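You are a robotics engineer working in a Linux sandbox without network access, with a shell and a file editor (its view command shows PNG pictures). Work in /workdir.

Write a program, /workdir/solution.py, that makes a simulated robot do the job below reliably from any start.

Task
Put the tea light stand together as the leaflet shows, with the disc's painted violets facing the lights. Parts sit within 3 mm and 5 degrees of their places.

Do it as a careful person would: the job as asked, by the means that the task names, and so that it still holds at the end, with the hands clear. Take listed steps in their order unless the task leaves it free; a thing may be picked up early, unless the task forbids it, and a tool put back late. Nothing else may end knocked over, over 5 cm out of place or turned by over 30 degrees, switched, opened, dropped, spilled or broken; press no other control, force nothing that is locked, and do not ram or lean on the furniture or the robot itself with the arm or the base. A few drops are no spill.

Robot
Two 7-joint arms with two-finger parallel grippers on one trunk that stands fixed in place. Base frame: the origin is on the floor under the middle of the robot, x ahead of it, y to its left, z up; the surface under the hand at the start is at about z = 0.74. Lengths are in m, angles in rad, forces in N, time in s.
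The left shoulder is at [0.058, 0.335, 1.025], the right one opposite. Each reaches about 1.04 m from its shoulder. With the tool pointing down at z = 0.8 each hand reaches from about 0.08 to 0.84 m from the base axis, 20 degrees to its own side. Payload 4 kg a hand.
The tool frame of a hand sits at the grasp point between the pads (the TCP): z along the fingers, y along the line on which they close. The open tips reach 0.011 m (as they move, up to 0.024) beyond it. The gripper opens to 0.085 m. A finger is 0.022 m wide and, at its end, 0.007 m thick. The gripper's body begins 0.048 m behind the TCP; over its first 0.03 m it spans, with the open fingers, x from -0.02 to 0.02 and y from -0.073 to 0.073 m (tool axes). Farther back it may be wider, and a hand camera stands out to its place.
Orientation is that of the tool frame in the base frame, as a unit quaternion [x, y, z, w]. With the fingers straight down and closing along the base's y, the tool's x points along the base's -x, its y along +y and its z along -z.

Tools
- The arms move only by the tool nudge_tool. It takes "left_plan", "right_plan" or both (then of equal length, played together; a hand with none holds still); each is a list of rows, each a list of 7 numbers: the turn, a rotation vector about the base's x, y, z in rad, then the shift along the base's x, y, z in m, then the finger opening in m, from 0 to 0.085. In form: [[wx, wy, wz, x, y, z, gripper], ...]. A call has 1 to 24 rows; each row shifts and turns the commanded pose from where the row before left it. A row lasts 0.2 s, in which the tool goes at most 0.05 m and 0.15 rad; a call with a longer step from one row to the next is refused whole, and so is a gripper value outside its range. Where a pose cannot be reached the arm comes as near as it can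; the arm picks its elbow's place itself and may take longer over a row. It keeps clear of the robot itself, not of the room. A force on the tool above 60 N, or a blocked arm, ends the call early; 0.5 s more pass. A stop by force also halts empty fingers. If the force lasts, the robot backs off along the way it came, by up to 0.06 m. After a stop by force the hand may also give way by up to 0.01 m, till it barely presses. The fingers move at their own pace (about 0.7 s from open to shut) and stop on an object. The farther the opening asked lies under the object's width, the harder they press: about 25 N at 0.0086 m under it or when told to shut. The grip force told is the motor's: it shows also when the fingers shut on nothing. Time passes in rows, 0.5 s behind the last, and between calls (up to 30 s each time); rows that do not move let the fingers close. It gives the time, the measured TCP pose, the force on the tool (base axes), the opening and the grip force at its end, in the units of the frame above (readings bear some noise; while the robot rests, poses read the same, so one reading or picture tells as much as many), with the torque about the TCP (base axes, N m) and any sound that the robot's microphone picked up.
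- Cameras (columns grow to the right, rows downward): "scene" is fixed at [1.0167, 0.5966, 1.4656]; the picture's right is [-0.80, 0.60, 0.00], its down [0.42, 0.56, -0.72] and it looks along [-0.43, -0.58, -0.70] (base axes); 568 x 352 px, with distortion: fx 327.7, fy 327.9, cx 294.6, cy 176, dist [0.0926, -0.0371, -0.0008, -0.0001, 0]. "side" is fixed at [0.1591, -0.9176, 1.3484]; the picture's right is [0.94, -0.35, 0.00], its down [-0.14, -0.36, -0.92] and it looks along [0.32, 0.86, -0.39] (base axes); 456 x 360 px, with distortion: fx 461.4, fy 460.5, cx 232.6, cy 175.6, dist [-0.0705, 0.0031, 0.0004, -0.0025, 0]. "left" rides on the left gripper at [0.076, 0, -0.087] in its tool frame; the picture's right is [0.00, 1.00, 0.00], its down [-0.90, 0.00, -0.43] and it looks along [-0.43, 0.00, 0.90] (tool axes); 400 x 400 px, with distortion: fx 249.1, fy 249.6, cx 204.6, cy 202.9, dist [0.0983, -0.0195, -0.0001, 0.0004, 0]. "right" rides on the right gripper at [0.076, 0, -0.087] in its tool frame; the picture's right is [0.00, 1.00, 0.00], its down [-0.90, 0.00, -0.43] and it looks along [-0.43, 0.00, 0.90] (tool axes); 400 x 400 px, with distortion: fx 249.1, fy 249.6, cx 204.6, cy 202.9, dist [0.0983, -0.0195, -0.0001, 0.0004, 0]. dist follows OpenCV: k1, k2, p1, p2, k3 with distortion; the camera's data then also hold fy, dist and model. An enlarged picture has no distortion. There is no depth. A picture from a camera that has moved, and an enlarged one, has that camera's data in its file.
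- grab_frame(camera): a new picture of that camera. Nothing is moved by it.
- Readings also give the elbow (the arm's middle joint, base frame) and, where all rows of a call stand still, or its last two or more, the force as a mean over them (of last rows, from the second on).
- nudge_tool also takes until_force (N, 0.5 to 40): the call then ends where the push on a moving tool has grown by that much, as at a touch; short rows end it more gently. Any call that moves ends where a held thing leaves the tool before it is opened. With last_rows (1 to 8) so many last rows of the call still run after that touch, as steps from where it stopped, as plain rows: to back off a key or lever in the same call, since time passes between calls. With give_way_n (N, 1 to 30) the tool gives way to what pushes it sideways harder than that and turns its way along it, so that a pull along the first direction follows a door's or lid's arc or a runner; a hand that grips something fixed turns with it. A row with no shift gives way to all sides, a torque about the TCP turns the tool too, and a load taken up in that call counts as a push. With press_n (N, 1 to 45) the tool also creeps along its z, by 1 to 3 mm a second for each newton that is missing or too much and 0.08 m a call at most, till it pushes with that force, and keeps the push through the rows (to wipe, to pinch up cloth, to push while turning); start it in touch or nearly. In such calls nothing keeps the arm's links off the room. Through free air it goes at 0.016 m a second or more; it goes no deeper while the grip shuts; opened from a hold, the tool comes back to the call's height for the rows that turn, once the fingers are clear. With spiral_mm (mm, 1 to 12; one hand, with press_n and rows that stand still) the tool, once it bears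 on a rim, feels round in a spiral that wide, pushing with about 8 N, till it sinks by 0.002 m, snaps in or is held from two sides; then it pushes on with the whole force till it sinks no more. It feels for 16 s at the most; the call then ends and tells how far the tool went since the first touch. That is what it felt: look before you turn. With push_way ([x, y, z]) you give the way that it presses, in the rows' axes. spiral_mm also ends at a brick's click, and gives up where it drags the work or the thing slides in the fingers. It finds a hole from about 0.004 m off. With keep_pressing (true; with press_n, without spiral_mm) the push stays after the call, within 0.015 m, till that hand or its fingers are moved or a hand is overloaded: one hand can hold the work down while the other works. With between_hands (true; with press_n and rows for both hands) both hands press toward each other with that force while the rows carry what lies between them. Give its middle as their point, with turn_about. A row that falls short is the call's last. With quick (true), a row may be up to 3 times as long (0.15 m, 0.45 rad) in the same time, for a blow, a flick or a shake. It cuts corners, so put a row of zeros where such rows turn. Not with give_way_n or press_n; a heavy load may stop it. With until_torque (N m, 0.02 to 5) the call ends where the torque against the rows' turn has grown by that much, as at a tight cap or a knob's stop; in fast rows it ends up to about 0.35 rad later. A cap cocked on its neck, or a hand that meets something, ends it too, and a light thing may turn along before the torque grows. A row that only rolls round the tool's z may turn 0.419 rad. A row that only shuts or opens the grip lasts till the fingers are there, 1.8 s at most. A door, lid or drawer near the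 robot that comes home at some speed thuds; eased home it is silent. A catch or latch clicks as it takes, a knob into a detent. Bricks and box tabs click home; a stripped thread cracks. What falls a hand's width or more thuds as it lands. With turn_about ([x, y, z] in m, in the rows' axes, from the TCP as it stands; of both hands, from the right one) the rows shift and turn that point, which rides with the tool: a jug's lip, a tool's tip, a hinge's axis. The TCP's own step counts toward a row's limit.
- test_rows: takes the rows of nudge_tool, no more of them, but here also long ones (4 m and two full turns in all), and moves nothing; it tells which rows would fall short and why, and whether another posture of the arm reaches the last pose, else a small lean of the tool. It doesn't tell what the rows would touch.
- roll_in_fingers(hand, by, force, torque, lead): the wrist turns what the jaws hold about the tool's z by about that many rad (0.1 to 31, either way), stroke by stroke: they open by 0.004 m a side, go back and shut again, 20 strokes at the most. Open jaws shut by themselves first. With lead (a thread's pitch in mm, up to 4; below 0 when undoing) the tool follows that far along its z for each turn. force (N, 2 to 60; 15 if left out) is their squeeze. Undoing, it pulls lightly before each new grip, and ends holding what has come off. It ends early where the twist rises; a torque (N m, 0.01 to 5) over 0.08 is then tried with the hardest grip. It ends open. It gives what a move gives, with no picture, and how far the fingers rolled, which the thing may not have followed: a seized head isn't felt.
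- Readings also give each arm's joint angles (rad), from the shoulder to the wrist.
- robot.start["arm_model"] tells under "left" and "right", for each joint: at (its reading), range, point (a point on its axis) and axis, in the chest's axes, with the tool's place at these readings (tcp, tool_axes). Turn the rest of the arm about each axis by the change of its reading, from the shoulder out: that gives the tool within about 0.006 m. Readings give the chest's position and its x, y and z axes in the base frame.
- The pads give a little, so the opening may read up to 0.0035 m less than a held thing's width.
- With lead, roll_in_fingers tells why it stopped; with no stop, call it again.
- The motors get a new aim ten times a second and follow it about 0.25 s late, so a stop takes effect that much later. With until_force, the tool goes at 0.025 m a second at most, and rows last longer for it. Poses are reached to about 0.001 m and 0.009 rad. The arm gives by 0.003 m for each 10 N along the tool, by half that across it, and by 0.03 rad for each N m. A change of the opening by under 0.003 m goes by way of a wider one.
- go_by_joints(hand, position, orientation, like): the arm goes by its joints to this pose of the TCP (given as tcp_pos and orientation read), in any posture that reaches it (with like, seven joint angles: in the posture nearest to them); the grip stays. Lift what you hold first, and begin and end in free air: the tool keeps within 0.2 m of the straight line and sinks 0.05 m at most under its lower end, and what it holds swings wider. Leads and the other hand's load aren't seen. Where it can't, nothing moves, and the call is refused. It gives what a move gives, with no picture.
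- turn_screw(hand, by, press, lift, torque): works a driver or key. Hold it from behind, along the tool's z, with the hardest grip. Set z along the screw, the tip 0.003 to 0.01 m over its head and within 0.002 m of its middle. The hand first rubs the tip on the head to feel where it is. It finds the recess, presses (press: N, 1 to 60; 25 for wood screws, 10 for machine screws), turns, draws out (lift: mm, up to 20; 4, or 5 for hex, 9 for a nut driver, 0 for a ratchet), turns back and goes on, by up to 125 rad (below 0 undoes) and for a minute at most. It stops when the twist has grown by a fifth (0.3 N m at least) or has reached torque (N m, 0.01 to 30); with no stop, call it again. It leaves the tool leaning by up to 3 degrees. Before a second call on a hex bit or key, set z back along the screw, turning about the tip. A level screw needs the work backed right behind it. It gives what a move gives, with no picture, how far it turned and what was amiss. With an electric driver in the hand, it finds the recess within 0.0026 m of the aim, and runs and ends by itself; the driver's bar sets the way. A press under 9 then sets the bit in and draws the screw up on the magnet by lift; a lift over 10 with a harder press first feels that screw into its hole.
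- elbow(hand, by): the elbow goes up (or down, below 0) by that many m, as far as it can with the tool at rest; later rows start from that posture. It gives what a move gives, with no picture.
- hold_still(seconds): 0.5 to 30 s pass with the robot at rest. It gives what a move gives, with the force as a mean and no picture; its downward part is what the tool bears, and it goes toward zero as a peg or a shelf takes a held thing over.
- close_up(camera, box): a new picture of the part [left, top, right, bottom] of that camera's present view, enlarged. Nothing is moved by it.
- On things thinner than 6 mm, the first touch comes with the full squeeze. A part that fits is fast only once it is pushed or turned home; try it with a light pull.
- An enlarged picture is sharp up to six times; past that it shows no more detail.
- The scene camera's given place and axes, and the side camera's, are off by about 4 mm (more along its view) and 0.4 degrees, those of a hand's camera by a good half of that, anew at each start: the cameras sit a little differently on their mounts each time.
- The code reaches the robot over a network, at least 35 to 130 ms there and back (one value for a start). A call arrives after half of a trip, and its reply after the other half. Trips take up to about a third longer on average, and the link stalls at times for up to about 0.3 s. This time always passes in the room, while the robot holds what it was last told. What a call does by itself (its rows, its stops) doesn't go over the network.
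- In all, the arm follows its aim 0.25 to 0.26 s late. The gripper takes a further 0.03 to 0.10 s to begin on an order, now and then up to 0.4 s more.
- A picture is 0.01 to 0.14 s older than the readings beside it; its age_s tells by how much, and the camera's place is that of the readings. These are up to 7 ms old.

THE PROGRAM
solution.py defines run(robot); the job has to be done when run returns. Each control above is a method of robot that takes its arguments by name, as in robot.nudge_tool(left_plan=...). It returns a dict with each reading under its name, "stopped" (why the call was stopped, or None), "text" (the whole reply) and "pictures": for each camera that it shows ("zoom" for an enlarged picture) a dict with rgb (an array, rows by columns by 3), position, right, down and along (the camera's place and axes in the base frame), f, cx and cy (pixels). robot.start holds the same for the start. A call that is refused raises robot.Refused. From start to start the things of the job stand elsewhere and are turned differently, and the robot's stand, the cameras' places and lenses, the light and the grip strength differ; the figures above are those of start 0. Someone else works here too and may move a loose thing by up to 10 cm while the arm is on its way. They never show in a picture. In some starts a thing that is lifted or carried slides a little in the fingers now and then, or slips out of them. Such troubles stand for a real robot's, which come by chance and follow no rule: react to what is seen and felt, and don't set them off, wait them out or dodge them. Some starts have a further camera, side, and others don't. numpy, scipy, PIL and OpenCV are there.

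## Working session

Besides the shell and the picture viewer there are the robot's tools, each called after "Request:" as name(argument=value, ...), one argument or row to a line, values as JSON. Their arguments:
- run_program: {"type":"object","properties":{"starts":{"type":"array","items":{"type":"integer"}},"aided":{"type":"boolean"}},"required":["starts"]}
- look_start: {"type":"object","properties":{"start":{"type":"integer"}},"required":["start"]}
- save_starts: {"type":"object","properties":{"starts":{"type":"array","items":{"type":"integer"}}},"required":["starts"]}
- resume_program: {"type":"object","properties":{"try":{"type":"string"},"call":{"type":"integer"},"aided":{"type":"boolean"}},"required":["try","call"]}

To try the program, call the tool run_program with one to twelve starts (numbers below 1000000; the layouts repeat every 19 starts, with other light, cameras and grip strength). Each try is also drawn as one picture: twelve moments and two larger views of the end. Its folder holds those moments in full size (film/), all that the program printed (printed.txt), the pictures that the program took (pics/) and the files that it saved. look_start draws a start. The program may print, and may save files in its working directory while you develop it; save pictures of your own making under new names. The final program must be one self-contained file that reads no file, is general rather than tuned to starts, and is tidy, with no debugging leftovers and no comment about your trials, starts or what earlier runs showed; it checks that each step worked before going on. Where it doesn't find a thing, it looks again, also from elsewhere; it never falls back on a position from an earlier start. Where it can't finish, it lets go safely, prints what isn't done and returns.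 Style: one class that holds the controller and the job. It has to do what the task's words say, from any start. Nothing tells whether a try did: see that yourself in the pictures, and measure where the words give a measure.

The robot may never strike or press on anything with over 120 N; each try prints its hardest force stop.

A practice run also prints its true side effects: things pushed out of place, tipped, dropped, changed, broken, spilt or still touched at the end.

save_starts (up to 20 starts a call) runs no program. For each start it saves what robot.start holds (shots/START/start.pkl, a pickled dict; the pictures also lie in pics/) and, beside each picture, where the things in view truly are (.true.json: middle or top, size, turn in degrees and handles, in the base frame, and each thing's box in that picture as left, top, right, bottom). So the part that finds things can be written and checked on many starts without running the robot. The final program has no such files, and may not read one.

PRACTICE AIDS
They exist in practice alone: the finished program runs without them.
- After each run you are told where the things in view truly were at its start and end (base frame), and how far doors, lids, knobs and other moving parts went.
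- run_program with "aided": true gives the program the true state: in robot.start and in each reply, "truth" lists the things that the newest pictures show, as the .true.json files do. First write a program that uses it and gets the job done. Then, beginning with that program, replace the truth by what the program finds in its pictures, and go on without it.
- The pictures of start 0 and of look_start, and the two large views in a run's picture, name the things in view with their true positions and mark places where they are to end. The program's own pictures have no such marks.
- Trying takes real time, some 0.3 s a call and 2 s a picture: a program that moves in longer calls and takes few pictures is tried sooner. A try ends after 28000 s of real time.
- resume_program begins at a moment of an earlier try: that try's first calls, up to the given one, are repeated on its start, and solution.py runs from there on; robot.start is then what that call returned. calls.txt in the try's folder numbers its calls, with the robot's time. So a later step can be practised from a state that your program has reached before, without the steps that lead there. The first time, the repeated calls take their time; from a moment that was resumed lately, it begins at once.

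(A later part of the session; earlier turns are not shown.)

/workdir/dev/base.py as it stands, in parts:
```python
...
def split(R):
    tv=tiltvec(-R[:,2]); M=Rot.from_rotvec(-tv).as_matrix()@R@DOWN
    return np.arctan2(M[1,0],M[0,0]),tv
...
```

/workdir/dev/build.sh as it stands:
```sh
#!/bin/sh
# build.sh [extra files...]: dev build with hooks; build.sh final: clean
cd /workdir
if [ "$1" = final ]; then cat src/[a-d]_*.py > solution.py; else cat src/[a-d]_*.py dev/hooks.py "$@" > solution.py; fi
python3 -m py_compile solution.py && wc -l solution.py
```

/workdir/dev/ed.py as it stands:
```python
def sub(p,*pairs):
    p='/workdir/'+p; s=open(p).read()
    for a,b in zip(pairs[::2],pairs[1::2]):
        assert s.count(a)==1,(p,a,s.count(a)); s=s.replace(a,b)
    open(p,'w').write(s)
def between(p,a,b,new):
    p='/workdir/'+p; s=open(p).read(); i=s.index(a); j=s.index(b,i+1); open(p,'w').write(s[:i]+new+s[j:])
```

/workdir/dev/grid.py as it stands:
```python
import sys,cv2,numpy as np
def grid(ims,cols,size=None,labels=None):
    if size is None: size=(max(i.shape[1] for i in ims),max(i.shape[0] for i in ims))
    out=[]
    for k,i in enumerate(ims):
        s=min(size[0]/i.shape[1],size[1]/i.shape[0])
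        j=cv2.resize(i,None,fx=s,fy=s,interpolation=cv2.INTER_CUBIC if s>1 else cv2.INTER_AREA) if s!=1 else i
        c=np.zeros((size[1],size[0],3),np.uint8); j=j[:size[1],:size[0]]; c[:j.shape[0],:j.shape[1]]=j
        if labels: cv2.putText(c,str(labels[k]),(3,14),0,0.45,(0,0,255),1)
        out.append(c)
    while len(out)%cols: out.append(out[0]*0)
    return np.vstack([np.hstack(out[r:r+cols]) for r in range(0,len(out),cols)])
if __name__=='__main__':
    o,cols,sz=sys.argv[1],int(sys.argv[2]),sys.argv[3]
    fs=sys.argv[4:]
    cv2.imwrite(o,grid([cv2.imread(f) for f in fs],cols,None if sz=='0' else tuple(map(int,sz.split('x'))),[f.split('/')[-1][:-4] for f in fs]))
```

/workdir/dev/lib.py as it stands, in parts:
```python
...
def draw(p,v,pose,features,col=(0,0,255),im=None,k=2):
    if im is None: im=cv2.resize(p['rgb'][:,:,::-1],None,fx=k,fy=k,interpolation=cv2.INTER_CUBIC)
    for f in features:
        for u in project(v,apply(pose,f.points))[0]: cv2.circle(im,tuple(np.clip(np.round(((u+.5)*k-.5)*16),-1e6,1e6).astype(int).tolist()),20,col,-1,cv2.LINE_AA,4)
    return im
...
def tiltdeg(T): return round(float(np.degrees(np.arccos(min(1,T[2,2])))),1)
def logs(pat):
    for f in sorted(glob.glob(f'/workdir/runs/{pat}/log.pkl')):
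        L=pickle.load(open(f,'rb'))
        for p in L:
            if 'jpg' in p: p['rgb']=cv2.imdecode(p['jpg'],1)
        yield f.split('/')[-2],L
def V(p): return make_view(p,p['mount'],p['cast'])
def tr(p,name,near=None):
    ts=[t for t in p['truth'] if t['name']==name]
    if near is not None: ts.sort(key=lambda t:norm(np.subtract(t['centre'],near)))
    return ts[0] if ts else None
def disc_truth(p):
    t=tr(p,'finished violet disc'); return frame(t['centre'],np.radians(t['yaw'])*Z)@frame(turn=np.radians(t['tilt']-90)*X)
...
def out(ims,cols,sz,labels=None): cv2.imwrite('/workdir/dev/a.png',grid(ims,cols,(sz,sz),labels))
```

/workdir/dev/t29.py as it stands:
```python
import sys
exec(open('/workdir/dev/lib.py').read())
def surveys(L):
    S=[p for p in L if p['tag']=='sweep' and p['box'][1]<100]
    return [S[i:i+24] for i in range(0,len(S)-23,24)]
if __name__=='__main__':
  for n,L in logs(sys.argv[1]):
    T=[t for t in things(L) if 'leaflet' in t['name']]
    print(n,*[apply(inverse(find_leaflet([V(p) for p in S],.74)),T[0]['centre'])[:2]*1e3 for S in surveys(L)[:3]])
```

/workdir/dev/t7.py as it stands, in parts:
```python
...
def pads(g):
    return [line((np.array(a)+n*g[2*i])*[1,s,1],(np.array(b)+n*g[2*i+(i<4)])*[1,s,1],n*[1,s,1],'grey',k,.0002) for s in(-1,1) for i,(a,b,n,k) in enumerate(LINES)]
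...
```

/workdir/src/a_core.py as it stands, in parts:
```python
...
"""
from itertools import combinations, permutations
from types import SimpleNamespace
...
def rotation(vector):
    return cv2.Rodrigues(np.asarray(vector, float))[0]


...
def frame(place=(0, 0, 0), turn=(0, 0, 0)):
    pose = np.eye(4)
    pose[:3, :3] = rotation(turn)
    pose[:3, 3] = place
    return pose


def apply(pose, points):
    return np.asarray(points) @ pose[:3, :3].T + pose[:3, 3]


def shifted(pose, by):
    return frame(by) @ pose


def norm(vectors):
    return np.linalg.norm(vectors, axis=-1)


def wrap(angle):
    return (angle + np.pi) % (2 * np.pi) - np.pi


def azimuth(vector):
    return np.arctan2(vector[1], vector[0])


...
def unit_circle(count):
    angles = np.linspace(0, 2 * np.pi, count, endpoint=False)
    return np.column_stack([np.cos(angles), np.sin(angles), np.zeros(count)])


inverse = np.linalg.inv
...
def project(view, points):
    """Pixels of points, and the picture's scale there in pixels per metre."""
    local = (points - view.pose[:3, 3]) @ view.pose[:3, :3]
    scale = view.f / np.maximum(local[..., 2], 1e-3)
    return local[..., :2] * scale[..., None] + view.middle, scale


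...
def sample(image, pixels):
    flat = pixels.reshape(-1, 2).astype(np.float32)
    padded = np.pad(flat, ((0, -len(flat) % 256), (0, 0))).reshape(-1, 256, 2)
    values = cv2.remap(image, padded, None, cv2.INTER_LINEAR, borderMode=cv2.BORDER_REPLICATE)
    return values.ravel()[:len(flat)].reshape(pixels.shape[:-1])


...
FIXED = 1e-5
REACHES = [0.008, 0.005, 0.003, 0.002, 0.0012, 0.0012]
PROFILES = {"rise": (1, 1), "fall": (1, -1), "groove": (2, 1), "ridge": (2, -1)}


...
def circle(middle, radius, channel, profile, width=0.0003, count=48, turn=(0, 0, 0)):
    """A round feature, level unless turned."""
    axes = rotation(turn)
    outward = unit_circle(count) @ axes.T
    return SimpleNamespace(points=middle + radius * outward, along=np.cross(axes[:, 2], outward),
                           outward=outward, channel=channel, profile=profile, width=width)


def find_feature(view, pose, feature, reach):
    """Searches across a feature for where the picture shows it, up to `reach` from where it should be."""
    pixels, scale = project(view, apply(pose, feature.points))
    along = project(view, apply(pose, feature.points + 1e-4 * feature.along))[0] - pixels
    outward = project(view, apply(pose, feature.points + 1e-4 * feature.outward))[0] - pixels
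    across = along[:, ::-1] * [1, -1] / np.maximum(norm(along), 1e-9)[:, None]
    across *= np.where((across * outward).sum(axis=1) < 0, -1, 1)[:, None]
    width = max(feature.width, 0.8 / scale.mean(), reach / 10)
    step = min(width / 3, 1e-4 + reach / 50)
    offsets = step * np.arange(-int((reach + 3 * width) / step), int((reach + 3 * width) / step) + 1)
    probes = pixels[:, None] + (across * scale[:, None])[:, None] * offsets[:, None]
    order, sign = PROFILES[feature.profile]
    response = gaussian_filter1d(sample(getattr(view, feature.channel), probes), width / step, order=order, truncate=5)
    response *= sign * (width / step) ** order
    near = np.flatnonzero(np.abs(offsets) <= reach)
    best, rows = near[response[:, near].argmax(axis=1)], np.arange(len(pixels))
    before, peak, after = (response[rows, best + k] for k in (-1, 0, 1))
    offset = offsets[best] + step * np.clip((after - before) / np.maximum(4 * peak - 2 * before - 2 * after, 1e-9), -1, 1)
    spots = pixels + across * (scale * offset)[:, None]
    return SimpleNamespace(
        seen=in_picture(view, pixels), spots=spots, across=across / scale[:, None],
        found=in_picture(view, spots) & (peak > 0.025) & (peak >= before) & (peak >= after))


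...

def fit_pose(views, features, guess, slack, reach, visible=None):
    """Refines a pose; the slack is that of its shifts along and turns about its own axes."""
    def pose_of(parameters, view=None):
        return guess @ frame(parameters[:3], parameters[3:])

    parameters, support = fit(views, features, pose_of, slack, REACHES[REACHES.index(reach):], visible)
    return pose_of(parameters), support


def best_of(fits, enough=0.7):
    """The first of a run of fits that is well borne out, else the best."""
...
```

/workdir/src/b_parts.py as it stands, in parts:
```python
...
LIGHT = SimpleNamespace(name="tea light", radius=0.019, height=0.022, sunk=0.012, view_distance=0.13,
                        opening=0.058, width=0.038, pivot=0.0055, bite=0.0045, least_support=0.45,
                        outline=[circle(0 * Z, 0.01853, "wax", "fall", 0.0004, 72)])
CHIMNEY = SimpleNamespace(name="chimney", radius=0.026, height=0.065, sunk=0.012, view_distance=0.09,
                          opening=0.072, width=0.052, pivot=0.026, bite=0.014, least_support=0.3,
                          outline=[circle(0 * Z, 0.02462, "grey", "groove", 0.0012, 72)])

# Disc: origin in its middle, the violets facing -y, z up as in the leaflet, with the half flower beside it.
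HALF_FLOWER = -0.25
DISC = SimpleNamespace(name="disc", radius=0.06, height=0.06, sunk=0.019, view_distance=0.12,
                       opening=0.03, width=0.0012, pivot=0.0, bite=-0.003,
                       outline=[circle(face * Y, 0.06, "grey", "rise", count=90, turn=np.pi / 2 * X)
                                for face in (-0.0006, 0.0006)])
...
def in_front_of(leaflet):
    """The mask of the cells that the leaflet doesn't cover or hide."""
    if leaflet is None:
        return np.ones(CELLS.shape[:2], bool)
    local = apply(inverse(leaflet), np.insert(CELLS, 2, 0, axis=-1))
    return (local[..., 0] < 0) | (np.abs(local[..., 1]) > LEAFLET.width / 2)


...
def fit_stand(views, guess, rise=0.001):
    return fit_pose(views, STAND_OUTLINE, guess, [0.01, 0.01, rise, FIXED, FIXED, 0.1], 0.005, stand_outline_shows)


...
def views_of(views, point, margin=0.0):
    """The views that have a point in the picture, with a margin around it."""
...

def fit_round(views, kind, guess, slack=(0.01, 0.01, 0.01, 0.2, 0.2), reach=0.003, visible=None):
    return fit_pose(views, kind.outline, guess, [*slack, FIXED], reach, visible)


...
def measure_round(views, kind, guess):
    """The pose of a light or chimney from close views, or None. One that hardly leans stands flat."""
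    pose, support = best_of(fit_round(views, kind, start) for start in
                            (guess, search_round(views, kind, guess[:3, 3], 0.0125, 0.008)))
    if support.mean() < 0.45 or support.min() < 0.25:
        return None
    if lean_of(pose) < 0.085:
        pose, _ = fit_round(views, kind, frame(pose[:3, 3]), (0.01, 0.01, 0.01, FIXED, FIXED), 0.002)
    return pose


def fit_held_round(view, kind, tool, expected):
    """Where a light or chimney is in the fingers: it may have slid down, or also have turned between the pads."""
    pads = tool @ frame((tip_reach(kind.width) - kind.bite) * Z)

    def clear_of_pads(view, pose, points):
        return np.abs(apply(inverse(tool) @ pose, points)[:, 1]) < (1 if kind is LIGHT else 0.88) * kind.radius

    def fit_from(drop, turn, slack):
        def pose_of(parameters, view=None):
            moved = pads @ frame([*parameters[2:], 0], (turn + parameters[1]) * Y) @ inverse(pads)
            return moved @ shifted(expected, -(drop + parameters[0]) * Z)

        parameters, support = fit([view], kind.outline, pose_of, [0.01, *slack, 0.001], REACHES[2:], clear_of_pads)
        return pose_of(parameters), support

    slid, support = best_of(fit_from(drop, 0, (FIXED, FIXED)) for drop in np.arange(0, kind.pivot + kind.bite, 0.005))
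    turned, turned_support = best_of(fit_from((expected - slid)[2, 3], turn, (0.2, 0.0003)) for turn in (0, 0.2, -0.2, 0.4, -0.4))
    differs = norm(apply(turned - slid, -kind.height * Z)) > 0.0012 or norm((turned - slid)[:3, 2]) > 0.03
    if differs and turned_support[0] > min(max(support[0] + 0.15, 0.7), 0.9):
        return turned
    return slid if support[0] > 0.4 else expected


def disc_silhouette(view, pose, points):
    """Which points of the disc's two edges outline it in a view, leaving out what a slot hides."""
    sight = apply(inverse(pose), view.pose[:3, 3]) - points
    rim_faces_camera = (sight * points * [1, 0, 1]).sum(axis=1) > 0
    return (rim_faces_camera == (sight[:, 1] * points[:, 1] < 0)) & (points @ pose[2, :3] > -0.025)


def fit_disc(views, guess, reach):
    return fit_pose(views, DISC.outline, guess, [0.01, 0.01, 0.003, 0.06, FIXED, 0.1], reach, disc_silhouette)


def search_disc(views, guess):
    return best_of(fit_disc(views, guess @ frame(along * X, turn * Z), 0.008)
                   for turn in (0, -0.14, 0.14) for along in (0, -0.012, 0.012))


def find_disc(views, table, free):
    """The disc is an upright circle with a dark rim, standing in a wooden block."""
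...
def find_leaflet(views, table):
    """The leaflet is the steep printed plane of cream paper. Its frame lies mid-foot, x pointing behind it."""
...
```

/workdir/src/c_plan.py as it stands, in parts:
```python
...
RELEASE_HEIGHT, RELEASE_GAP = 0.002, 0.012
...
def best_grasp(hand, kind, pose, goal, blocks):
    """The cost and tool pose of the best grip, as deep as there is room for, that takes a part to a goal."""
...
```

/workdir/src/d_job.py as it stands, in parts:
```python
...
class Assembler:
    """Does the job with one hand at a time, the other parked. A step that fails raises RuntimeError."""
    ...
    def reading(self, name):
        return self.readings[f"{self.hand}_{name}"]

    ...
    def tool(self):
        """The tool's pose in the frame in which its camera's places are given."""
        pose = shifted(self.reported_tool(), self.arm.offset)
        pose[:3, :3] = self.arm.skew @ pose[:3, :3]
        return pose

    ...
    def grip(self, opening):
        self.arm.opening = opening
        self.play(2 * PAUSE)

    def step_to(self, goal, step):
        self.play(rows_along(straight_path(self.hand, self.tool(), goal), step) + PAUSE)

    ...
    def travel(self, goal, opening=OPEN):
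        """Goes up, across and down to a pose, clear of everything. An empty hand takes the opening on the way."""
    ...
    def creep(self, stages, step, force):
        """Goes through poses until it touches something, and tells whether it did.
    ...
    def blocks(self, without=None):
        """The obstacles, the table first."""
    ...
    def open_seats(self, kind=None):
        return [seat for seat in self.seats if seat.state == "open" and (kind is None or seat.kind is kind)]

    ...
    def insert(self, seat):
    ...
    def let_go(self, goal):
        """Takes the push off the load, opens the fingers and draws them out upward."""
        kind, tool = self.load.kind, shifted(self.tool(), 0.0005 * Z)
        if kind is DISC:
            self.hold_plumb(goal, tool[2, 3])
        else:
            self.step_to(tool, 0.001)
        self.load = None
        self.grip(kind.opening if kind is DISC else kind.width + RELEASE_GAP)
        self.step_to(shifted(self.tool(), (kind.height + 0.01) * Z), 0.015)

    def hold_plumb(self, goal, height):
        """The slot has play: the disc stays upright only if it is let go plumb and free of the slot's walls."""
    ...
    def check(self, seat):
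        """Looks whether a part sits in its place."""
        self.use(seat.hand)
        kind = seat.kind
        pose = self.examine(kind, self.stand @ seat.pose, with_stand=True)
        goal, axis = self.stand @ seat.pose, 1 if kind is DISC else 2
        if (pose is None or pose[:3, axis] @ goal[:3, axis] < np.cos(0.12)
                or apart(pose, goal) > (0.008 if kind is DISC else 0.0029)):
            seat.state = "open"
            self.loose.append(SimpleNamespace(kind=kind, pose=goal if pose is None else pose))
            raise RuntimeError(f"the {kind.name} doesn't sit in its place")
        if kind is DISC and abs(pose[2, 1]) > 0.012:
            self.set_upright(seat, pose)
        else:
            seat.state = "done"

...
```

View /workdir/dev/a.png

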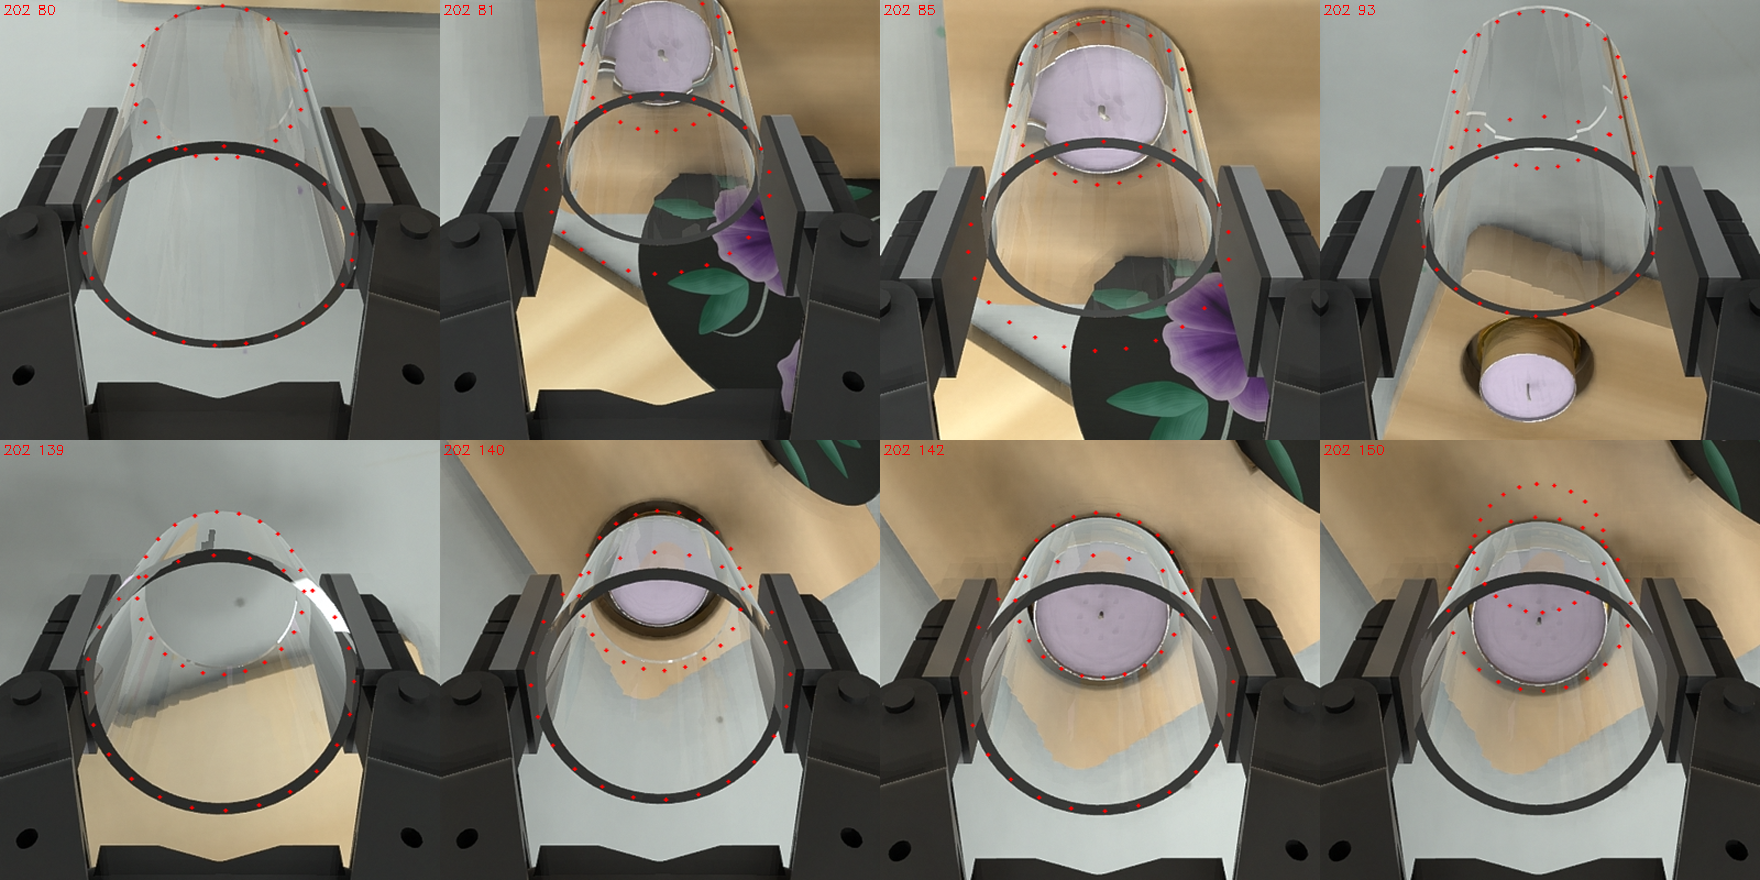

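```bash
cd /workdir && cat > /tmp/e.py <<'EOF'
import sys; sys.path.insert(0,'/workdir/dev')
from ed import *
sub('src/a_core.py','''PROFILES = {"rise": (1, 1), "fall": (1, -1), "groove": (2, 1), "ridge": (2, -1)}''',
'''PROFILES = {"rise": (1, np.positive), "fall": (1, np.negative), "step": (1, np.abs),
            "groove": (2, np.positive), "ridge": (2, np.negative)}''',
'order, sign = PROFILES','order, sense = PROFILES','response *= sign * (width / step) ** order','response = sense(response) * (width / step) ** order')
P='src/b_parts.py'
sub(P,'''0.0012, 72)])

# Disc''','''0.0012, 72)])
RIM_EDGES = [circle(0 * Z, radius, "grey", "step", 0.0002, 72) for radius in (0.02336, 0.02588)]

# Disc''')
between(P,'def fit_held_round','def disc_silhouette','''def search_held_round(view, kind, tool, expected):
    """The likeliest ways in which a light or chimney may have slid and turned between the pads."""
    slides = [[x, 0, z] for z in np.arange(-0.003, kind.pivot + kind.bite + 0.003, 0.0015)
              for x in np.arange(-0.018, 0.0181, 0.0015) if abs(x) < 0.006 + 0.6 * z]
    places = expected[:3, 3] + slides @ tool[:3, :3].T
    turns = np.outer(np.linspace(-0.36, 0.36, 19), tool[:3, 1])
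    rims = np.array([unit_circle(32) @ (rotation(turn) @ expected[:3, :3]).T for turn in turns])

    def ring(image, radius):
        return sample(image, project(view, places[:, None, None] + radius * rims)[0])

    if kind is LIGHT:
        score = (ring(view.wax, 0.0177) - ring(view.wax, 0.0195)).mean(axis=-1)
    else:
        inside, rim, outside = (ring(view.grey, radius) for radius in (0.0221, 0.0246, 0.0271))
        score = (np.minimum(np.minimum(np.abs(inside - rim), np.abs(outside - rim)), 0.25)
                 * (np.abs(rim - np.median(rim, axis=-1, keepdims=True)) < 0.2)).mean(axis=-1)
    for place, turn in zip(*np.unravel_index(np.argsort(-score, axis=None)[:4], score.shape)):
        yield frame(places[place], turns[turn]) @ shifted(expected, -expected[:3, 3])


def fit_held_round(view, kind, tool, expected):
    """Where a light or chimney is in the fingers."""
    def fit_from(guess):
        return fit_pose([view], kind.outline if kind is LIGHT else RIM_EDGES, guess, [0.003] * 3 + [0.05, 0.05, FIXED],
                        CLOSE_REACHES)

    pose, support = best_of(map(fit_from, chain([expected], search_held_round(view, kind, tool, expected))), 0.8)
    global SUP; SUP=support[0]
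    return pose if support[0] > 0.5 else expected


''')
sub('src/a_core.py','import combinations','import chain, combinations','''0.0012, 0.0012]
''','''0.0012, 0.0012]
CLOSE_REACHES = [0.0012, 0.0012, 0.0008, 0.0006, 0.0006]
''','def fit_pose(views, features, guess, slack, reach, visible=None):','def fit_pose(views, features, guess, slack, reaches, visible=None):',
'slack, REACHES[REACHES.index(reach):], visible)','slack, reaches, visible)')
sub(P,'0.1], 0.005, stand_outline_shows)','0.1], REACHES[1:], stand_outline_shows)',
'''slack=(0.01, 0.01, 0.01, 0.2, 0.2), reach=0.003, visible=None):
    return fit_pose(views, kind.outline, guess, [*slack, FIXED], reach, visible)''','''slack=(0.01, 0.01, 0.01, 0.2, 0.2)):
    return fit_pose(views, kind.outline, guess, [*slack, FIXED], REACHES[2:])''',
'FIXED, FIXED), 0.002)','FIXED, FIXED))',
'def fit_disc(views, guess, reach):','def fit_disc(views, guess):','0.1], reach, disc_silhouette)','0.1], REACHES, disc_silhouette)','turn * Z), 0.008)','turn * Z))')
EOF
python3 /tmp/e.py; cat > dev/t31.py <<'EOF'
import sys,time
exec(open('/workdir/dev/lib.py').read())
np.set_printoptions(precision=1)
R={'t':[],'c':[]}
for n,L in logs(sys.argv[1]):
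    ih=None; s=''; bad=False
    for i,p in enumerate(L):
        if not p['load']:
            if s and (bad or len(sys.argv)>2): print(n[2:],s)
            ih=None; s=''; bad=False; continue
        if p['load'][0]=='disc' or p['tag']!='measure_load': continue
        kind=LIGHT if p['load'][0]=='tea light' else CHIMNEY
        first=ih is None
        if first: ih=p['load'][1]; s=kind.name[0]+str(i)
        seen=fit_held_round(V(p),kind,p['tool'],p['tool']@ih)
        new=inverse(p['tool'])@seen
        c=apply(seen,-kind.height/2*Z); t=tr(p,'tea light' if kind is LIGHT else 'glass chimney',c)
        if t is None: continue
        e=p['tool'][:3,:3].T@(c-t['centre']-[.0008,0,.0008])*1e3
        if first: R[kind.name[0]].append([*(new-ih)[:3,3]*1e3,*np.degrees((new-ih)[:2,2]),*apply(new-ih,-kind.height*Z)[:2]*1e3,SUP])
        bad|=norm(e)>2.5 or abs(tiltdeg(seen)-t['tilt'])>1.7 or SUP<.6
        if len(s)<260: s+=f" | e{e[[0,2]]} t{tiltdeg(seen):.0f}/{t['tilt']} s{SUP:.2f}"
        ih=new
np.set_printoptions(precision=2)
for k,r in R.items(): r=np.array(r); print(k,len(r),'med',np.median(r,0),'mad',1.48*np.median(abs(r-np.median(r,0)),0))
EOF
python3 dev/t31.py '01[457]*'
```

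```text
4_start9 t66 | e[-2.2  0.4] t2/3 s0.96 | e[-2.4  0.8] t6/7 s0.97
5_start196 t98 | e[-1.1 -0.3] t1/0 s0.94 | e[-0.6 -0.2] t1/0 s0.92 | e[-1.7  1.1] t2/0 s0.99
5_start200 t59 | e[-0.8  1. ] t17/17 s0.99 | e[-1.9  1.7] t6/4 s0.97 | e[-2.1  1.4] t6/4 s0.97 | e[-1.3  1.4] t6/4 s0.97 | e[-1.8  1.4] t6/4 s1.00 | e[-2.   1.6] t6/4 s0.97 | e[-1.8  1.9] t5/4 s0.97 | e[-2.   1.6] t5/4 s0.99 | e[-1.8  1.9] t5/4 s0.97 | e[-1.9  1.6] t5/4 s0.97
5_start202 t90 | e[-0.7  1.8] t1/0 s1.00 | e[-1.3  0.4] t0/0 s1.00 | e[-1.   1.2] t0/0 s0.96
7_start193 t60 | e[-1.8  1.1] t19/20 s0.93 | e[-2.2  1.3] t1/1 s0.97 | e[-2.4  1.2] t1/1 s0.97
7_start198 t48 | e[1.4 1.4] t1/0 s0.89 | e[-0.9  1.1] t1/0 s0.92 | e[-0.8  1.7] t1/0 s0.89
7_start198 c117 | e[-2.   0.7] t0/0 s0.92 | e[-2.2  0.4] t0/0 s0.88 | e[-1.9  0.8] t0/0 s0.90
7_start199 t96 | e[-1.1  0.8] t1/0 s0.97 | e[-1.7  1. ] t1/1 s0.96 | e[-2.2  1. ] t1/0 s0.94
7_start199 t110 | e[-1.2  1. ] t1/0 s0.97 | e[-1.7  0.3] t1/0 s1.00 | e[-2.   0.7] t1/0 s0.97
7_start201 t44 | e[-2.   1.6] t1/0 s0.97 | e[-1.5 -0.1] t0/0 s0.96 | e[-2.   0.8] t0/0 s0.94
7_start201 c82 | e[ 1.1 -0.3] t0/0 s0.98 | e[ 2.5 -0.6] t1/0 s0.85 | e[ 1.9 -0.2] t1/0 s0.86
7_start202 t54 | e[-0.9  1.4] t1/0 s0.96 | e[-1.7  1.3] t1/1 s0.99 | e[-1.8  1.3] t1/1 s0.97
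7_start204 t61 | e[-1.5  0.5] t1/0 s0.96 | e[-2.8 -0.1] t1/0 s0.99 | e[-1.8  0.2] t1/0 s0.97
t 49 med [-0.45  0.    0.27  0.72  0.08 -0.84 -0.03  0.97] mad [0.38 0.05 0.64 0.27 0.26 0.36 0.1  0.02]
c 45 med [ 0.38 -0.01 -0.11 -0.12 -0.01  0.46  0.02  0.92] mad [0.28 0.13 0.56 0.18 0.17 0.35 0.08 0.03]
```

```bash
cd /workdir && cat > dev/t33.py <<'EOF'
exec(open('/workdir/dev/lib.py').read())
D={'t':[],'c':[]}
for n,L in logs('01[457]*'):
    for q,p in zip(L,L[1:]):
        if p['load'] and not q['load'] and p['load'][0]!='disc': D[p['load'][0][0]].append((V(p),p['tool'],p['load'][1]))
def ev(k,F,sl=.05):
    kind=LIGHT if k=='t' else CHIMNEY; r=[]
    for v,tool,ih in D[k]:
        pose,s=fit_pose([v],F,tool@ih,[.003]*3+[sl,sl,FIXED],CLOSE_REACHES); new=inverse(tool)@pose
        r.append([*(new-ih)[[0,2],3]*1e3,np.degrees((new-ih)[0,2]),apply(new-ih,-kind.height*Z)[0]*1e3,s[0]])
    r=np.array(r); return np.median(r,0),1.48*np.median(abs(r-np.median(r,0)),0)
for r,z in ((.01853,0),(.0184,0),(.0183,0),(.0184,-.0003)):
    print('t',r,z,*ev('t',[circle(z*Z,r,"wax","fall",.0004,72)]))
for a,b in ((.02336,.02588),(.0235,.026),(.0234,.026),(.0235,.0259),(.02345,.02595)):
    print('c',a,b,*ev('c',[circle(0*Z,r,"grey","step",.0002,72) for r in (a,b)]))
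EOF
python3 dev/t33.py
```

```text
t 0.01853 0 [-0.45  0.27  0.72 -0.84  0.97] [0.38 0.64 0.27 0.36 0.02]
t 0.0184 0 [ 0.05 -0.4   0.76 -0.36  0.97] [0.38 0.61 0.28 0.35 0.02]
t 0.0183 0 [ 0.43 -0.92  0.79  0.02  0.97] [0.38 0.59 0.28 0.37 0.02]
t 0.0184 -0.0003 [ 0.04 -0.69  0.77 -0.31  0.97] [0.39 0.61 0.29 0.35 0.02]
c 0.02336 0.02588 [ 0.36 -0.14 -0.13  0.46  0.92] [0.34 0.52 0.2  0.35 0.03]
c 0.0235 0.026 [-0.04  0.22 -0.13  0.06  0.91] [0.28 0.5  0.18 0.34 0.03]
c 0.0234 0.026 [ 0.14  0.04 -0.14  0.26  0.92] [0.31 0.58 0.2  0.41 0.03]
c 0.0235 0.0259 [ 0.12  0.06 -0.11  0.19  0.91] [0.31 0.46 0.16 0.36 0.03]
c 0.02345 0.02595 [ 0.11  0.09 -0.13  0.21  0.91] [0.33 0.51 0.19 0.34 0.03]
```

```bash
cd /workdir && cat > /tmp/e.py <<'EOF'
import sys; sys.path.insert(0,'/workdir/dev')
from ed import *
P='src/b_parts.py'
sub(P,'''0.0012, 72)])
RIM_EDGES = [circle(0 * Z, radius, "grey", "step", 0.0002, 72) for radius in (0.02336, 0.02588)]
''','''0.0012, 72)],
                          held_outline=[circle(0 * Z, radius, "grey", "step", 0.0002, 72) for radius in (0.0235, 0.026)])
''','''"fall", 0.0004, 72)])''','''"fall", 0.0004, 72)],
                        held_outline=[circle(0 * Z, 0.0184, "wax", "fall", 0.0004, 72)])''',
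'''kind.outline if kind is LIGHT else RIM_EDGES, guess, [0.003] * 3 + [0.05, 0.05, FIXED],
                        CLOSE_REACHES)''','kind.held_outline, guess, [0.003, 0.003, 0.003, 0.05, 0.05, FIXED], CLOSE_REACHES)',
'    global SUP; SUP=support[0]\n','')
EOF
python3 /tmp/e.py; cat > dev/t34.py <<'EOF'
import sys,re,glob,numpy as np
np.set_printoptions(precision=2,suppress=True,linewidth=200)
P=r'<\[([^\]]*)\] y(-?[\d.]+) t\[([^\]]*)\]>'
def poses(l): return [(np.array(a.split(),float),float(y),np.array(t.split(),float)) for a,y,t in re.findall(P,l)]
for f in sorted(glob.glob(f'/workdir/runs/{sys.argv[1]}/trace.txt')):
    H=None
    for l in open(f):
        if 'hold_plumb' in l: H=poses(l)[1]; F=np.array(eval(re.search(r'F (\[.*?\])',l)[1])); G=None
        elif H and ' grip ' in l and G is None: G=poses(l)[0]
        elif H and 'fit_stand_and' in l: S=poses(l)[1]
        elif H and 'measure_disc' in l:
            D=poses(l)[1]; a=np.radians(S[1]); x=np.array([np.cos(a),np.sin(a)]); y=np.array([-x[1],x[0]])
            o=lambda T,h:((T[0][:2]-S[0][:2])@y-40+np.radians(T[2]@x)*h, -T[2]@x, (T[1]-S[1]+90)%180-90)
            h=H[0][2]-751
            print(f.split('/')[-2][2:],'foot,lean,yaw: held %5.1f %5.1f %5.1f | open %5.1f %5.1f %5.1f | F %4.1f %4.1f | disc %5.1f %5.1f %5.1f'%(*o(H,h),*o(G,h),F[:2]@y,F[2],*o(D,60))); H=None
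EOF
python3 dev/t34.py '01[457]*'
```

```text
Traceback (most recent call last):
  File "/workdir/dev/t34.py", line 12, in <module>
    D=poses(l)[1]; a=np.radians(S[1]); x=np.array([np.cos(a),np.sin(a)]); y=np.array([-x[1],x[0]])
                                ^
NameError: name 'S' is not defined
```

```bash
cd /workdir && python3 dev/t34.py '01[57]*'
```

```text
5_start190 foot,lean,yaw: held  -0.2   0.1  -0.1 | open  -0.3   0.1  -0.1 | F -0.7  0.2 | disc   0.2   0.1   0.0
5_start194 foot,lean,yaw: held  -0.2   0.2  -0.2 | open  -0.3   0.0  -0.2 | F  0.0  0.9 | disc   0.3   1.6   0.1
5_start194 foot,lean,yaw: held   0.1  -0.1  -0.2 | open   0.1  -0.1  -0.2 | F -0.4  0.5 | disc   0.1  -0.1   0.0
5_start196 foot,lean,yaw: held   0.4  -0.1   0.0 | open  -0.3   0.1   0.1 | F  0.5  0.6 | disc   0.1  -1.6   0.2
5_start197 foot,lean,yaw: held  -0.1   0.0   0.0 | open  -1.0   0.1   0.0 | F  0.4  0.0 | disc   0.0  -0.2  -0.1
5_start200 foot,lean,yaw: held  -0.0   0.0   0.0 | open   0.6  -0.4   0.0 | F -0.4  0.0 | disc   0.5   1.6   0.0
5_start202 foot,lean,yaw: held  -0.2  -0.1  -0.1 | open  -0.1  -0.1  -0.1 | F  0.0  0.2 | disc  -0.1  -0.1  -0.1
5_start203 foot,lean,yaw: held   0.2  -0.1   0.7 | open   0.1   0.1   0.6 | F  0.2  3.3 | disc  -0.2   3.7   0.0
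5_start203 foot,lean,yaw: held  -0.2  -0.1   0.7 | open  -0.2  -0.1   0.6 | F -0.3  4.6 | disc   0.2   0.4   0.5
5_start205 foot,lean,yaw: held   0.2  -0.0   0.1 | open  -0.2   0.2   0.1 | F  0.3  0.1 | disc   0.6  -0.3   0.0
7_start191 foot,lean,yaw: held  -0.7  -0.0   0.2 | open  -1.4   0.3   0.2 | F  1.7 -0.5 | disc  -0.5   0.0   0.1
7_start192 foot,lean,yaw: held  -0.4   0.1   0.0 | open  -0.3   0.1   0.0 | F -0.1  0.6 | disc   0.1   3.8  -0.3
7_start192 foot,lean,yaw: held   0.2   0.1  -0.1 | open   0.4   0.1  -0.1 | F  0.2  0.0 | disc   0.7   0.8  -0.3
7_start192 foot,lean,yaw: held  -1.1  -0.0   0.0 | open  -1.8  -0.0   0.0 | F  1.6 -0.2 | disc   0.5  -2.8  -0.3
7_start192 foot,lean,yaw: held   0.3  -0.1   0.3 | open   0.3  -0.1   0.3 | F -0.7  0.4 | disc   0.7   0.4   0.0
7_start193 foot,lean,yaw: held  -0.1   0.1   0.1 | open  -0.2   0.1  -0.3 | F  0.4  0.6 | disc   0.1   0.0  -0.5
7_start195 foot,lean,yaw: held  -0.3   0.1   0.4 | open  -0.3   0.1   0.4 | F  1.1 -1.0 | disc  -0.0  -0.3   0.3
7_start195 foot,lean,yaw: held  -0.1  -0.1   0.1 | open   0.1   0.1   0.1 | F  0.1  0.5 | disc  -0.7   4.0  -0.1
7_start195 foot,lean,yaw: held   0.3  -0.1   0.0 | open   1.0  -0.1   0.0 | F -1.8  0.7 | disc   0.3   0.3  -0.2
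7_start198 foot,lean,yaw: held   0.1  -0.2   0.0 | open   0.1  -0.2   0.0 | F -0.1 -0.7 | disc   1.0  -4.3   0.0
7_start198 foot,lean,yaw: held  -0.7   0.1   0.2 | open  -0.5   0.1   0.2 | F -0.9 -0.3 | disc  -0.0  -0.2   0.0
7_start199 foot,lean,yaw: held   0.1   0.1   0.1 | open   0.1   0.1   0.1 | F  1.7 -0.7 | disc   0.6   1.6  -0.2
7_start199 foot,lean,yaw: held   0.0  -0.1  -0.1 | open   0.0  -0.1  -0.1 | F -1.3  0.1 | disc   1.0  -0.4  -0.1
7_start201 foot,lean,yaw: held  -0.3   0.1   0.0 | open  -0.3   0.1   0.0 | F  0.0 -0.3 | disc  -0.3   0.0  -0.1
7_start202 foot,lean,yaw: held   0.2  -0.0  -0.2 | open   0.0   0.0   0.3 | F -0.2  0.5 | disc  -0.0   2.3   0.1
7_start202 foot,lean,yaw: held   0.4  -0.1  -0.2 | open   0.6  -0.1  -0.2 | F -0.6  0.0 | disc   0.8   0.8   0.0
7_start202 foot,lean,yaw: held  -0.3   0.1   0.3 | open  -0.6   0.1  -0.2 | F  0.9  0.8 | disc  -0.1   0.0   0.1
7_start202 foot,lean,yaw: held   0.4  -0.1  -0.1 | open   0.4  -0.1  -0.1 | F  0.3  0.3 | disc   0.7  -0.3   0.0
7_start203 foot,lean,yaw: held   0.1  -0.1   0.1 | open   0.1  -0.1   0.1 | F -0.2 -0.3 | disc   0.0  -1.9   0.0
7_start203 foot,lean,yaw: held   0.6   0.0   0.0 | open   1.1  -0.3   0.0 | F -0.3  0.5 | disc   0.6   0.9   0.1
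7_start203 foot,lean,yaw: held   0.0   0.0   0.0 | open   0.0   0.0   0.0 | F  0.1 -0.2 | disc   0.8  -4.1   0.1
7_start203 foot,lean,yaw: held   0.3   0.2   0.3 | open   0.3   0.2   0.3 | F  0.3  0.5 | disc   0.2   0.2   0.3
7_start204 foot,lean,yaw: held  -0.1   0.0  -0.1 | open  -0.3   0.1  -0.1 | F  0.7  0.5 | disc  -0.1  -0.3  -0.3
7_start206 foot,lean,yaw: held  -0.1   0.1  -0.3 | open  -0.2   0.1  -0.3 | F  0.8 -1.1 | disc  -0.3  -1.9   0.1
7_start206 foot,lean,yaw: held  -0.2   0.1  -0.2 | open  -0.2   0.0  -0.2 | F  0.4  0.1 | disc  -0.6   0.3  -0.3
7_start207 foot,lean,yaw: held  -0.1  -0.2   0.0 | open   0.0  -0.2   0.0 | F  0.8 -0.2 | disc   0.4  -2.2  -0.1
7_start207 foot,lean,yaw: held  -0.4   0.1  -0.1 | open  -0.5   0.1  -0.1 | F  0.1  0.0 | disc  -0.4   0.0  -0.2
```

```bash
cd /workdir && cat > dev/x1.py <<'EOF'

METHODS = {'A': [], 'B': [0.002], 'C': [0.005, 0.002], 'D': [0.0031]}
def _check(self, seat):
    goal = self.stand @ seat.pose; res = {k: [] for k in METHODS}; ws = {}
    grasp = best_grasp(self.hand, DISC, goal, goal, self.blocks(seat))[1]
    self.travel(shifted(grasp, 0.08 * Z), 0.03)
    self.creep([shifted(grasp, .04 * Z), grasp], 0.005, 4)
    for k in list(METHODS) * 9:
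        self.grip(0.0)
        self.load = SimpleNamespace(kind=DISC, in_hand=inverse(grasp) @ goal)
        z = self.tool()[2, 3]
        self.step_to(shifted(self.tool(), 0.003 * Z), 0.003)
        self.hold_plumb(goal, z + 0.0005)
        self.load = None
        ws[k] = []
        for o in METHODS[k]:
            self.grip(o); ws[k].append(self.reading('width'))
        self.grip(0.03)
        self.robot.hold_still(seconds=2)
        t = [t for t in self.robot.close_up(camera=self.hand, box=[150, 50, 250, 150])['truth'] if 'disc' in t['name'] and 'holder' not in t['name']]
        res[k].append(t[0]['tilt'] - 90 if t else None)
        self.step_to(grasp, 0.003)
    for k in res: print(k, res[k], ws[k])
    self.step_to(shifted(self.tool(), 0.08 * Z), 0.01)
    self.setbacks = 99
Assembler.check = _check
EOF
dev/build.sh dev/x1.py
```

```text
1513 solution.py
```

Request:
run_program(
  starts=[203,198,207,206],
  aided=true,
)

```text
start 203: the program ran to its end; ended at 593 s after 447 calls; force stops 0; side effects: none; picture: runs/018_start203/film.png
truly, at the start (base frame, m): tea light stand middle [0.528, 0.238, 0.755], turned -160.0 degrees; finished violet disc middle [0.58, 0.413, 0.81], turned -82.0 degrees; tea light middle [0.864, -0.135, 0.751], turned 161.0 degrees; glass chimney middle [0.442, 0.076, 0.772], turned 73.0 degrees; tea light middle [0.613, 0.003, 0.76], turned -179.0 degrees; glass chimney middle [0.48, -0.06, 0.772], turned 15.0 degrees; tea light board middle [0.613, -0.05, 0.744], turned -90.0 degrees; violet disc holder middle [0.583, 0.414, 0.756], turned -82.0 degrees
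truly, at the end (base frame, m): tea light stand middle [0.528, 0.239, 0.755], turned -159.0 degrees; finished violet disc middle [0.541, 0.201, 0.811], turned -160.0 degrees; tea light middle [0.864, -0.135, 0.751], turned 161.0 degrees; glass chimney middle [0.442, 0.076, 0.772], turned 73.0 degrees; tea light middle [0.613, 0.003, 0.76], turned -179.0 degrees; glass chimney middle [0.48, -0.06, 0.772], turned 15.0 degrees; red tub middle [0.546, -0.647, 0.758], turned -87.0 degrees; brush box middle [0.57, -0.573, 0.75], turned 1.0 degrees; violet disc holder middle [0.581, 0.413, 0.756], turned -83.0 degrees
A [0, -1, 0, 1, 0, 0, 0, 0, 0] []
B [0, 0, 0, -2, 0, 0, 0, 0, 0] [0.0014]
C [0, 0, 0, 0, 0, 0, 0, 0, 0] [0.004, 0.0012]
D [-1, 0, 4, 0, 0, 0, -1, 0, 0] [0.0011]
Not in place: disc, tea light, tea light, chimney, chimney.

start 198: the program ran to its end; ended at 541 s after 437 calls; force stops 0; side effects: none; picture: runs/018_start198/film.png
truly, at the start (base frame, m): tea light stand middle [0.485, 0.115, 0.755], turned 160.0 degrees; finished violet disc middle [0.532, 0.294, 0.81], turned -81.0 degrees; tea light middle [0.37, -0.125, 0.751], turned 161.0 degrees; glass chimney middle [0.511, -0.303, 0.772], turned 179.0 degrees; tea light middle [0.592, -0.309, 0.751], turned 8.0 degrees; glass chimney middle [0.411, -0.23, 0.772], turned 67.0 degrees; violet disc holder middle [0.534, 0.295, 0.756], turned -81.0 degrees; tea light leaflet middle [0.805, 0.052, 0.873], turned -92.0 degrees; tea light board middle [0.563, -0.15, 0.744], turned -90.0 degrees
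truly, at the end (base frame, m): tea light stand middle [0.486, 0.114, 0.755], turned 160.0 degrees; finished violet disc middle [0.471, 0.078, 0.811], turned 160.0 degrees; tea light middle [0.37, -0.125, 0.751], turned 161.0 degrees; glass chimney middle [0.511, -0.303, 0.772], turned 179.0 degrees; tea light middle [0.592, -0.309, 0.751], turned 8.0 degrees; glass chimney middle [0.411, -0.23, 0.772], turned 67.0 degrees; brush box middle [0.52, -0.673, 0.75], turned 1.0 degrees; red tub middle [0.496, -0.746, 0.758], turned -87.0 degrees; violet disc holder middle [0.535, 0.295, 0.756], turned -81.0 degrees
A [0, 0, 0, 0, -2, 0, 0, 0, 0] []
B [0, 0, 0, 3, 0, -1, 0, 0, 0] [0.0014]
C [0, 0, 0, 0, 0, 0, 0, 0, 0] [0.005, 0.0011]
D [-1, -3, 0, 0, 0, -3, 0, -2, 0] [0.0011]
Not in place: disc, tea light, tea light, chimney, chimney.

start 207: the program ran to its end; ended at 560 s after 445 calls; force stops 0; side effects: none; picture: runs/018_start207/film.png
truly, at the start (base frame, m): tea light stand middle [0.522, 0.037, 0.755], turned -33.0 degrees; finished violet disc middle [0.564, 0.238, 0.81], turned -107.0 degrees; tea light middle [0.499, -0.333, 0.751], turned -128.0 degrees; glass chimney middle [0.391, -0.231, 0.772], turned -135.0 degrees; tea light middle [0.375, -0.141, 0.751], turned 148.0 degrees; glass chimney middle [0.69, -0.23, 0.772], turned 158.0 degrees; violet disc holder middle [0.566, 0.237, 0.756], turned -107.0 degrees; tea light board middle [0.563, -0.2, 0.744], turned -90.0 degrees; tea light leaflet middle [0.795, 0.124, 0.873], turned -92.0 degrees; brush box middle [0.52, -0.723, 0.75], turned 1.0 degrees
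truly, at the end (base frame, m): tea light stand middle [0.522, 0.036, 0.755], turned -33.0 degrees; finished violet disc middle [0.541, 0.068, 0.811], turned -34.0 degrees; tea light middle [0.499, -0.333, 0.751], turned -128.0 degrees; glass chimney middle [0.391, -0.231, 0.772], turned -135.0 degrees; tea light middle [0.375, -0.141, 0.751], turned 148.0 degrees; glass chimney middle [0.69, -0.23, 0.772], turned 158.0 degrees; brush box middle [0.52, -0.723, 0.75], turned 1.0 degrees; red tub middle [0.496, -0.797, 0.758], turned -87.0 degrees
A [0, 0, 0, 0, 0, 0, 0, 0, 1] []
B [0, 0, 0, 0, 0, 0, 0, 0, -2] [0.0011]
C [0, 0, 0, 0, 0, 0, 0, -1, 0] [0.005, 0.0025]
D [0, -1, 0, 0, 0, 0, 0, -1, 4] [0.0011]
Not in place: disc, tea light, tea light, chimney, chimney.

start 206: the program ran to its end; ended at 580 s after 464 calls; force stops 0; side effects: none; picture: runs/018_start206/film.png
truly, at the start (base frame, m): tea light stand middle [0.626, 0.049, 0.755], turned 16.0 degrees; finished violet disc middle [0.677, 0.291, 0.81], turned -63.0 degrees; tea light middle [0.57, 0.174, 0.751], turned -9.0 degrees; glass chimney middle [0.554, -0.095, 0.772], turned 153.0 degrees; tea light middle [0.684, -0.31, 0.751], turned 79.0 degrees; glass chimney middle [0.499, -0.182, 0.772], turned 116.0 degrees; violet disc holder middle [0.679, 0.292, 0.756], turned -63.0 degrees; tea light board middle [0.699, -0.155, 0.744], turned -90.0 degrees
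truly, at the end (base frame, m): tea light stand middle [0.626, 0.05, 0.755], turned 16.0 degrees; finished violet disc middle [0.617, 0.088, 0.811], turned 16.0 degrees; tea light middle [0.57, 0.174, 0.751], turned -9.0 degrees; glass chimney middle [0.554, -0.095, 0.772], turned 153.0 degrees; tea light middle [0.684, -0.31, 0.751], turned 79.0 degrees; glass chimney middle [0.499, -0.182, 0.772], turned 116.0 degrees
A [0, 0, 3, -4, 0, 0, 0, 0, 2] []
B [0, 0, 0, 4, 0, 0, 0, 0, 0] [0.0013]
C [0, 0, 0, 1, 0, 0, 0, 0, 0] [0.005, 0.0107]
D [0, 2, 0, 0, 0, 0, 0, 0, 0] [0.0012]
Not in place: disc, tea light, tea light, chimney, chimney.
```

```bash
cd /workdir && cat > /tmp/e.py <<'EOF'
import sys; sys.path.insert(0,'/workdir/dev')
from ed import *
P='src/d_job.py'
sub(P,'''        self.grip(kind.opening if kind is DISC else kind.width + RELEASE_GAP)
''','''        for opening in (0.005, 0.002, kind.opening) if kind is DISC else (kind.width + RELEASE_GAP,):
            self.grip(opening)  # a second, gentle pinch steadies the disc
''','''        if kind is DISC and abs(pose[2, 1]) > 0.012:''','''        if kind is DISC and abs(pose[2, 1]) > (0.012 if self.open_seats() else 0.026):''')
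EOF
python3 /tmp/e.py
cat > dev/t35.py <<'EOF'
import sys
__name__='x'; exec(open('/workdir/dev/t29.py').read())
np.set_printoptions(precision=2)
_sd=search_disc
def search_disc(views,guess):
    r=_sd(views,guess); print('   cand',(guess[:2,3]-D[:2,3])*1e3,round(np.degrees(wrap(2*(azimuth(guess[:3,0])-azimuth(D[:3,0])))/2)),'->',np.round((r[0]-D)[:3,3]*1e3),r[1]); return r
ims=[]
for n,L in logs(sys.argv[1]):
    for S in surveys(L)[:1]:
        D=disc_truth([p for p in S if tr(p,'finished violet disc')][0]); views=[V(p) for p in S]
        print(n); find_disc(views,.74,in_front_of(find_leaflet(views,.74)))
        for p,v in zip(S,views):
            if views_of([v],D[:3,3],-.02): ims.append(draw(p,v,D,DISC.outline[:1],k=1))
out(ims[:14],7,260)
EOF
python3 dev/t35.py '017_start19[29]'
```

```text
017_start192
   cand [-1.  2.] -1 -> [ 2.  2. -2.] [0.   0.79 0.   0.72 0.9 ]
   cand [ 123. -290.] 75 -> [ 119. -290.    0.] [0.47 0.1  0.12 0.   0.1 ]
   cand [ -27. -872.] -49 -> [ -34. -875.   -0.] [0.   0.   0.   0.09 0.12]
017_start199
   cand [-2. -3.] 0 -> [-0. -2. -3.] [0.26 0.71 0.75 0.   0.41 0.33 0.43]
   cand [ 144. -241.] 32 -> [ 155. -246.   -2.] [0.14 0.07 0.31 0.14]
   cand [ 442. -435.] 4 -> [ 437. -424.   -1.] [0.29 0.  ]
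```

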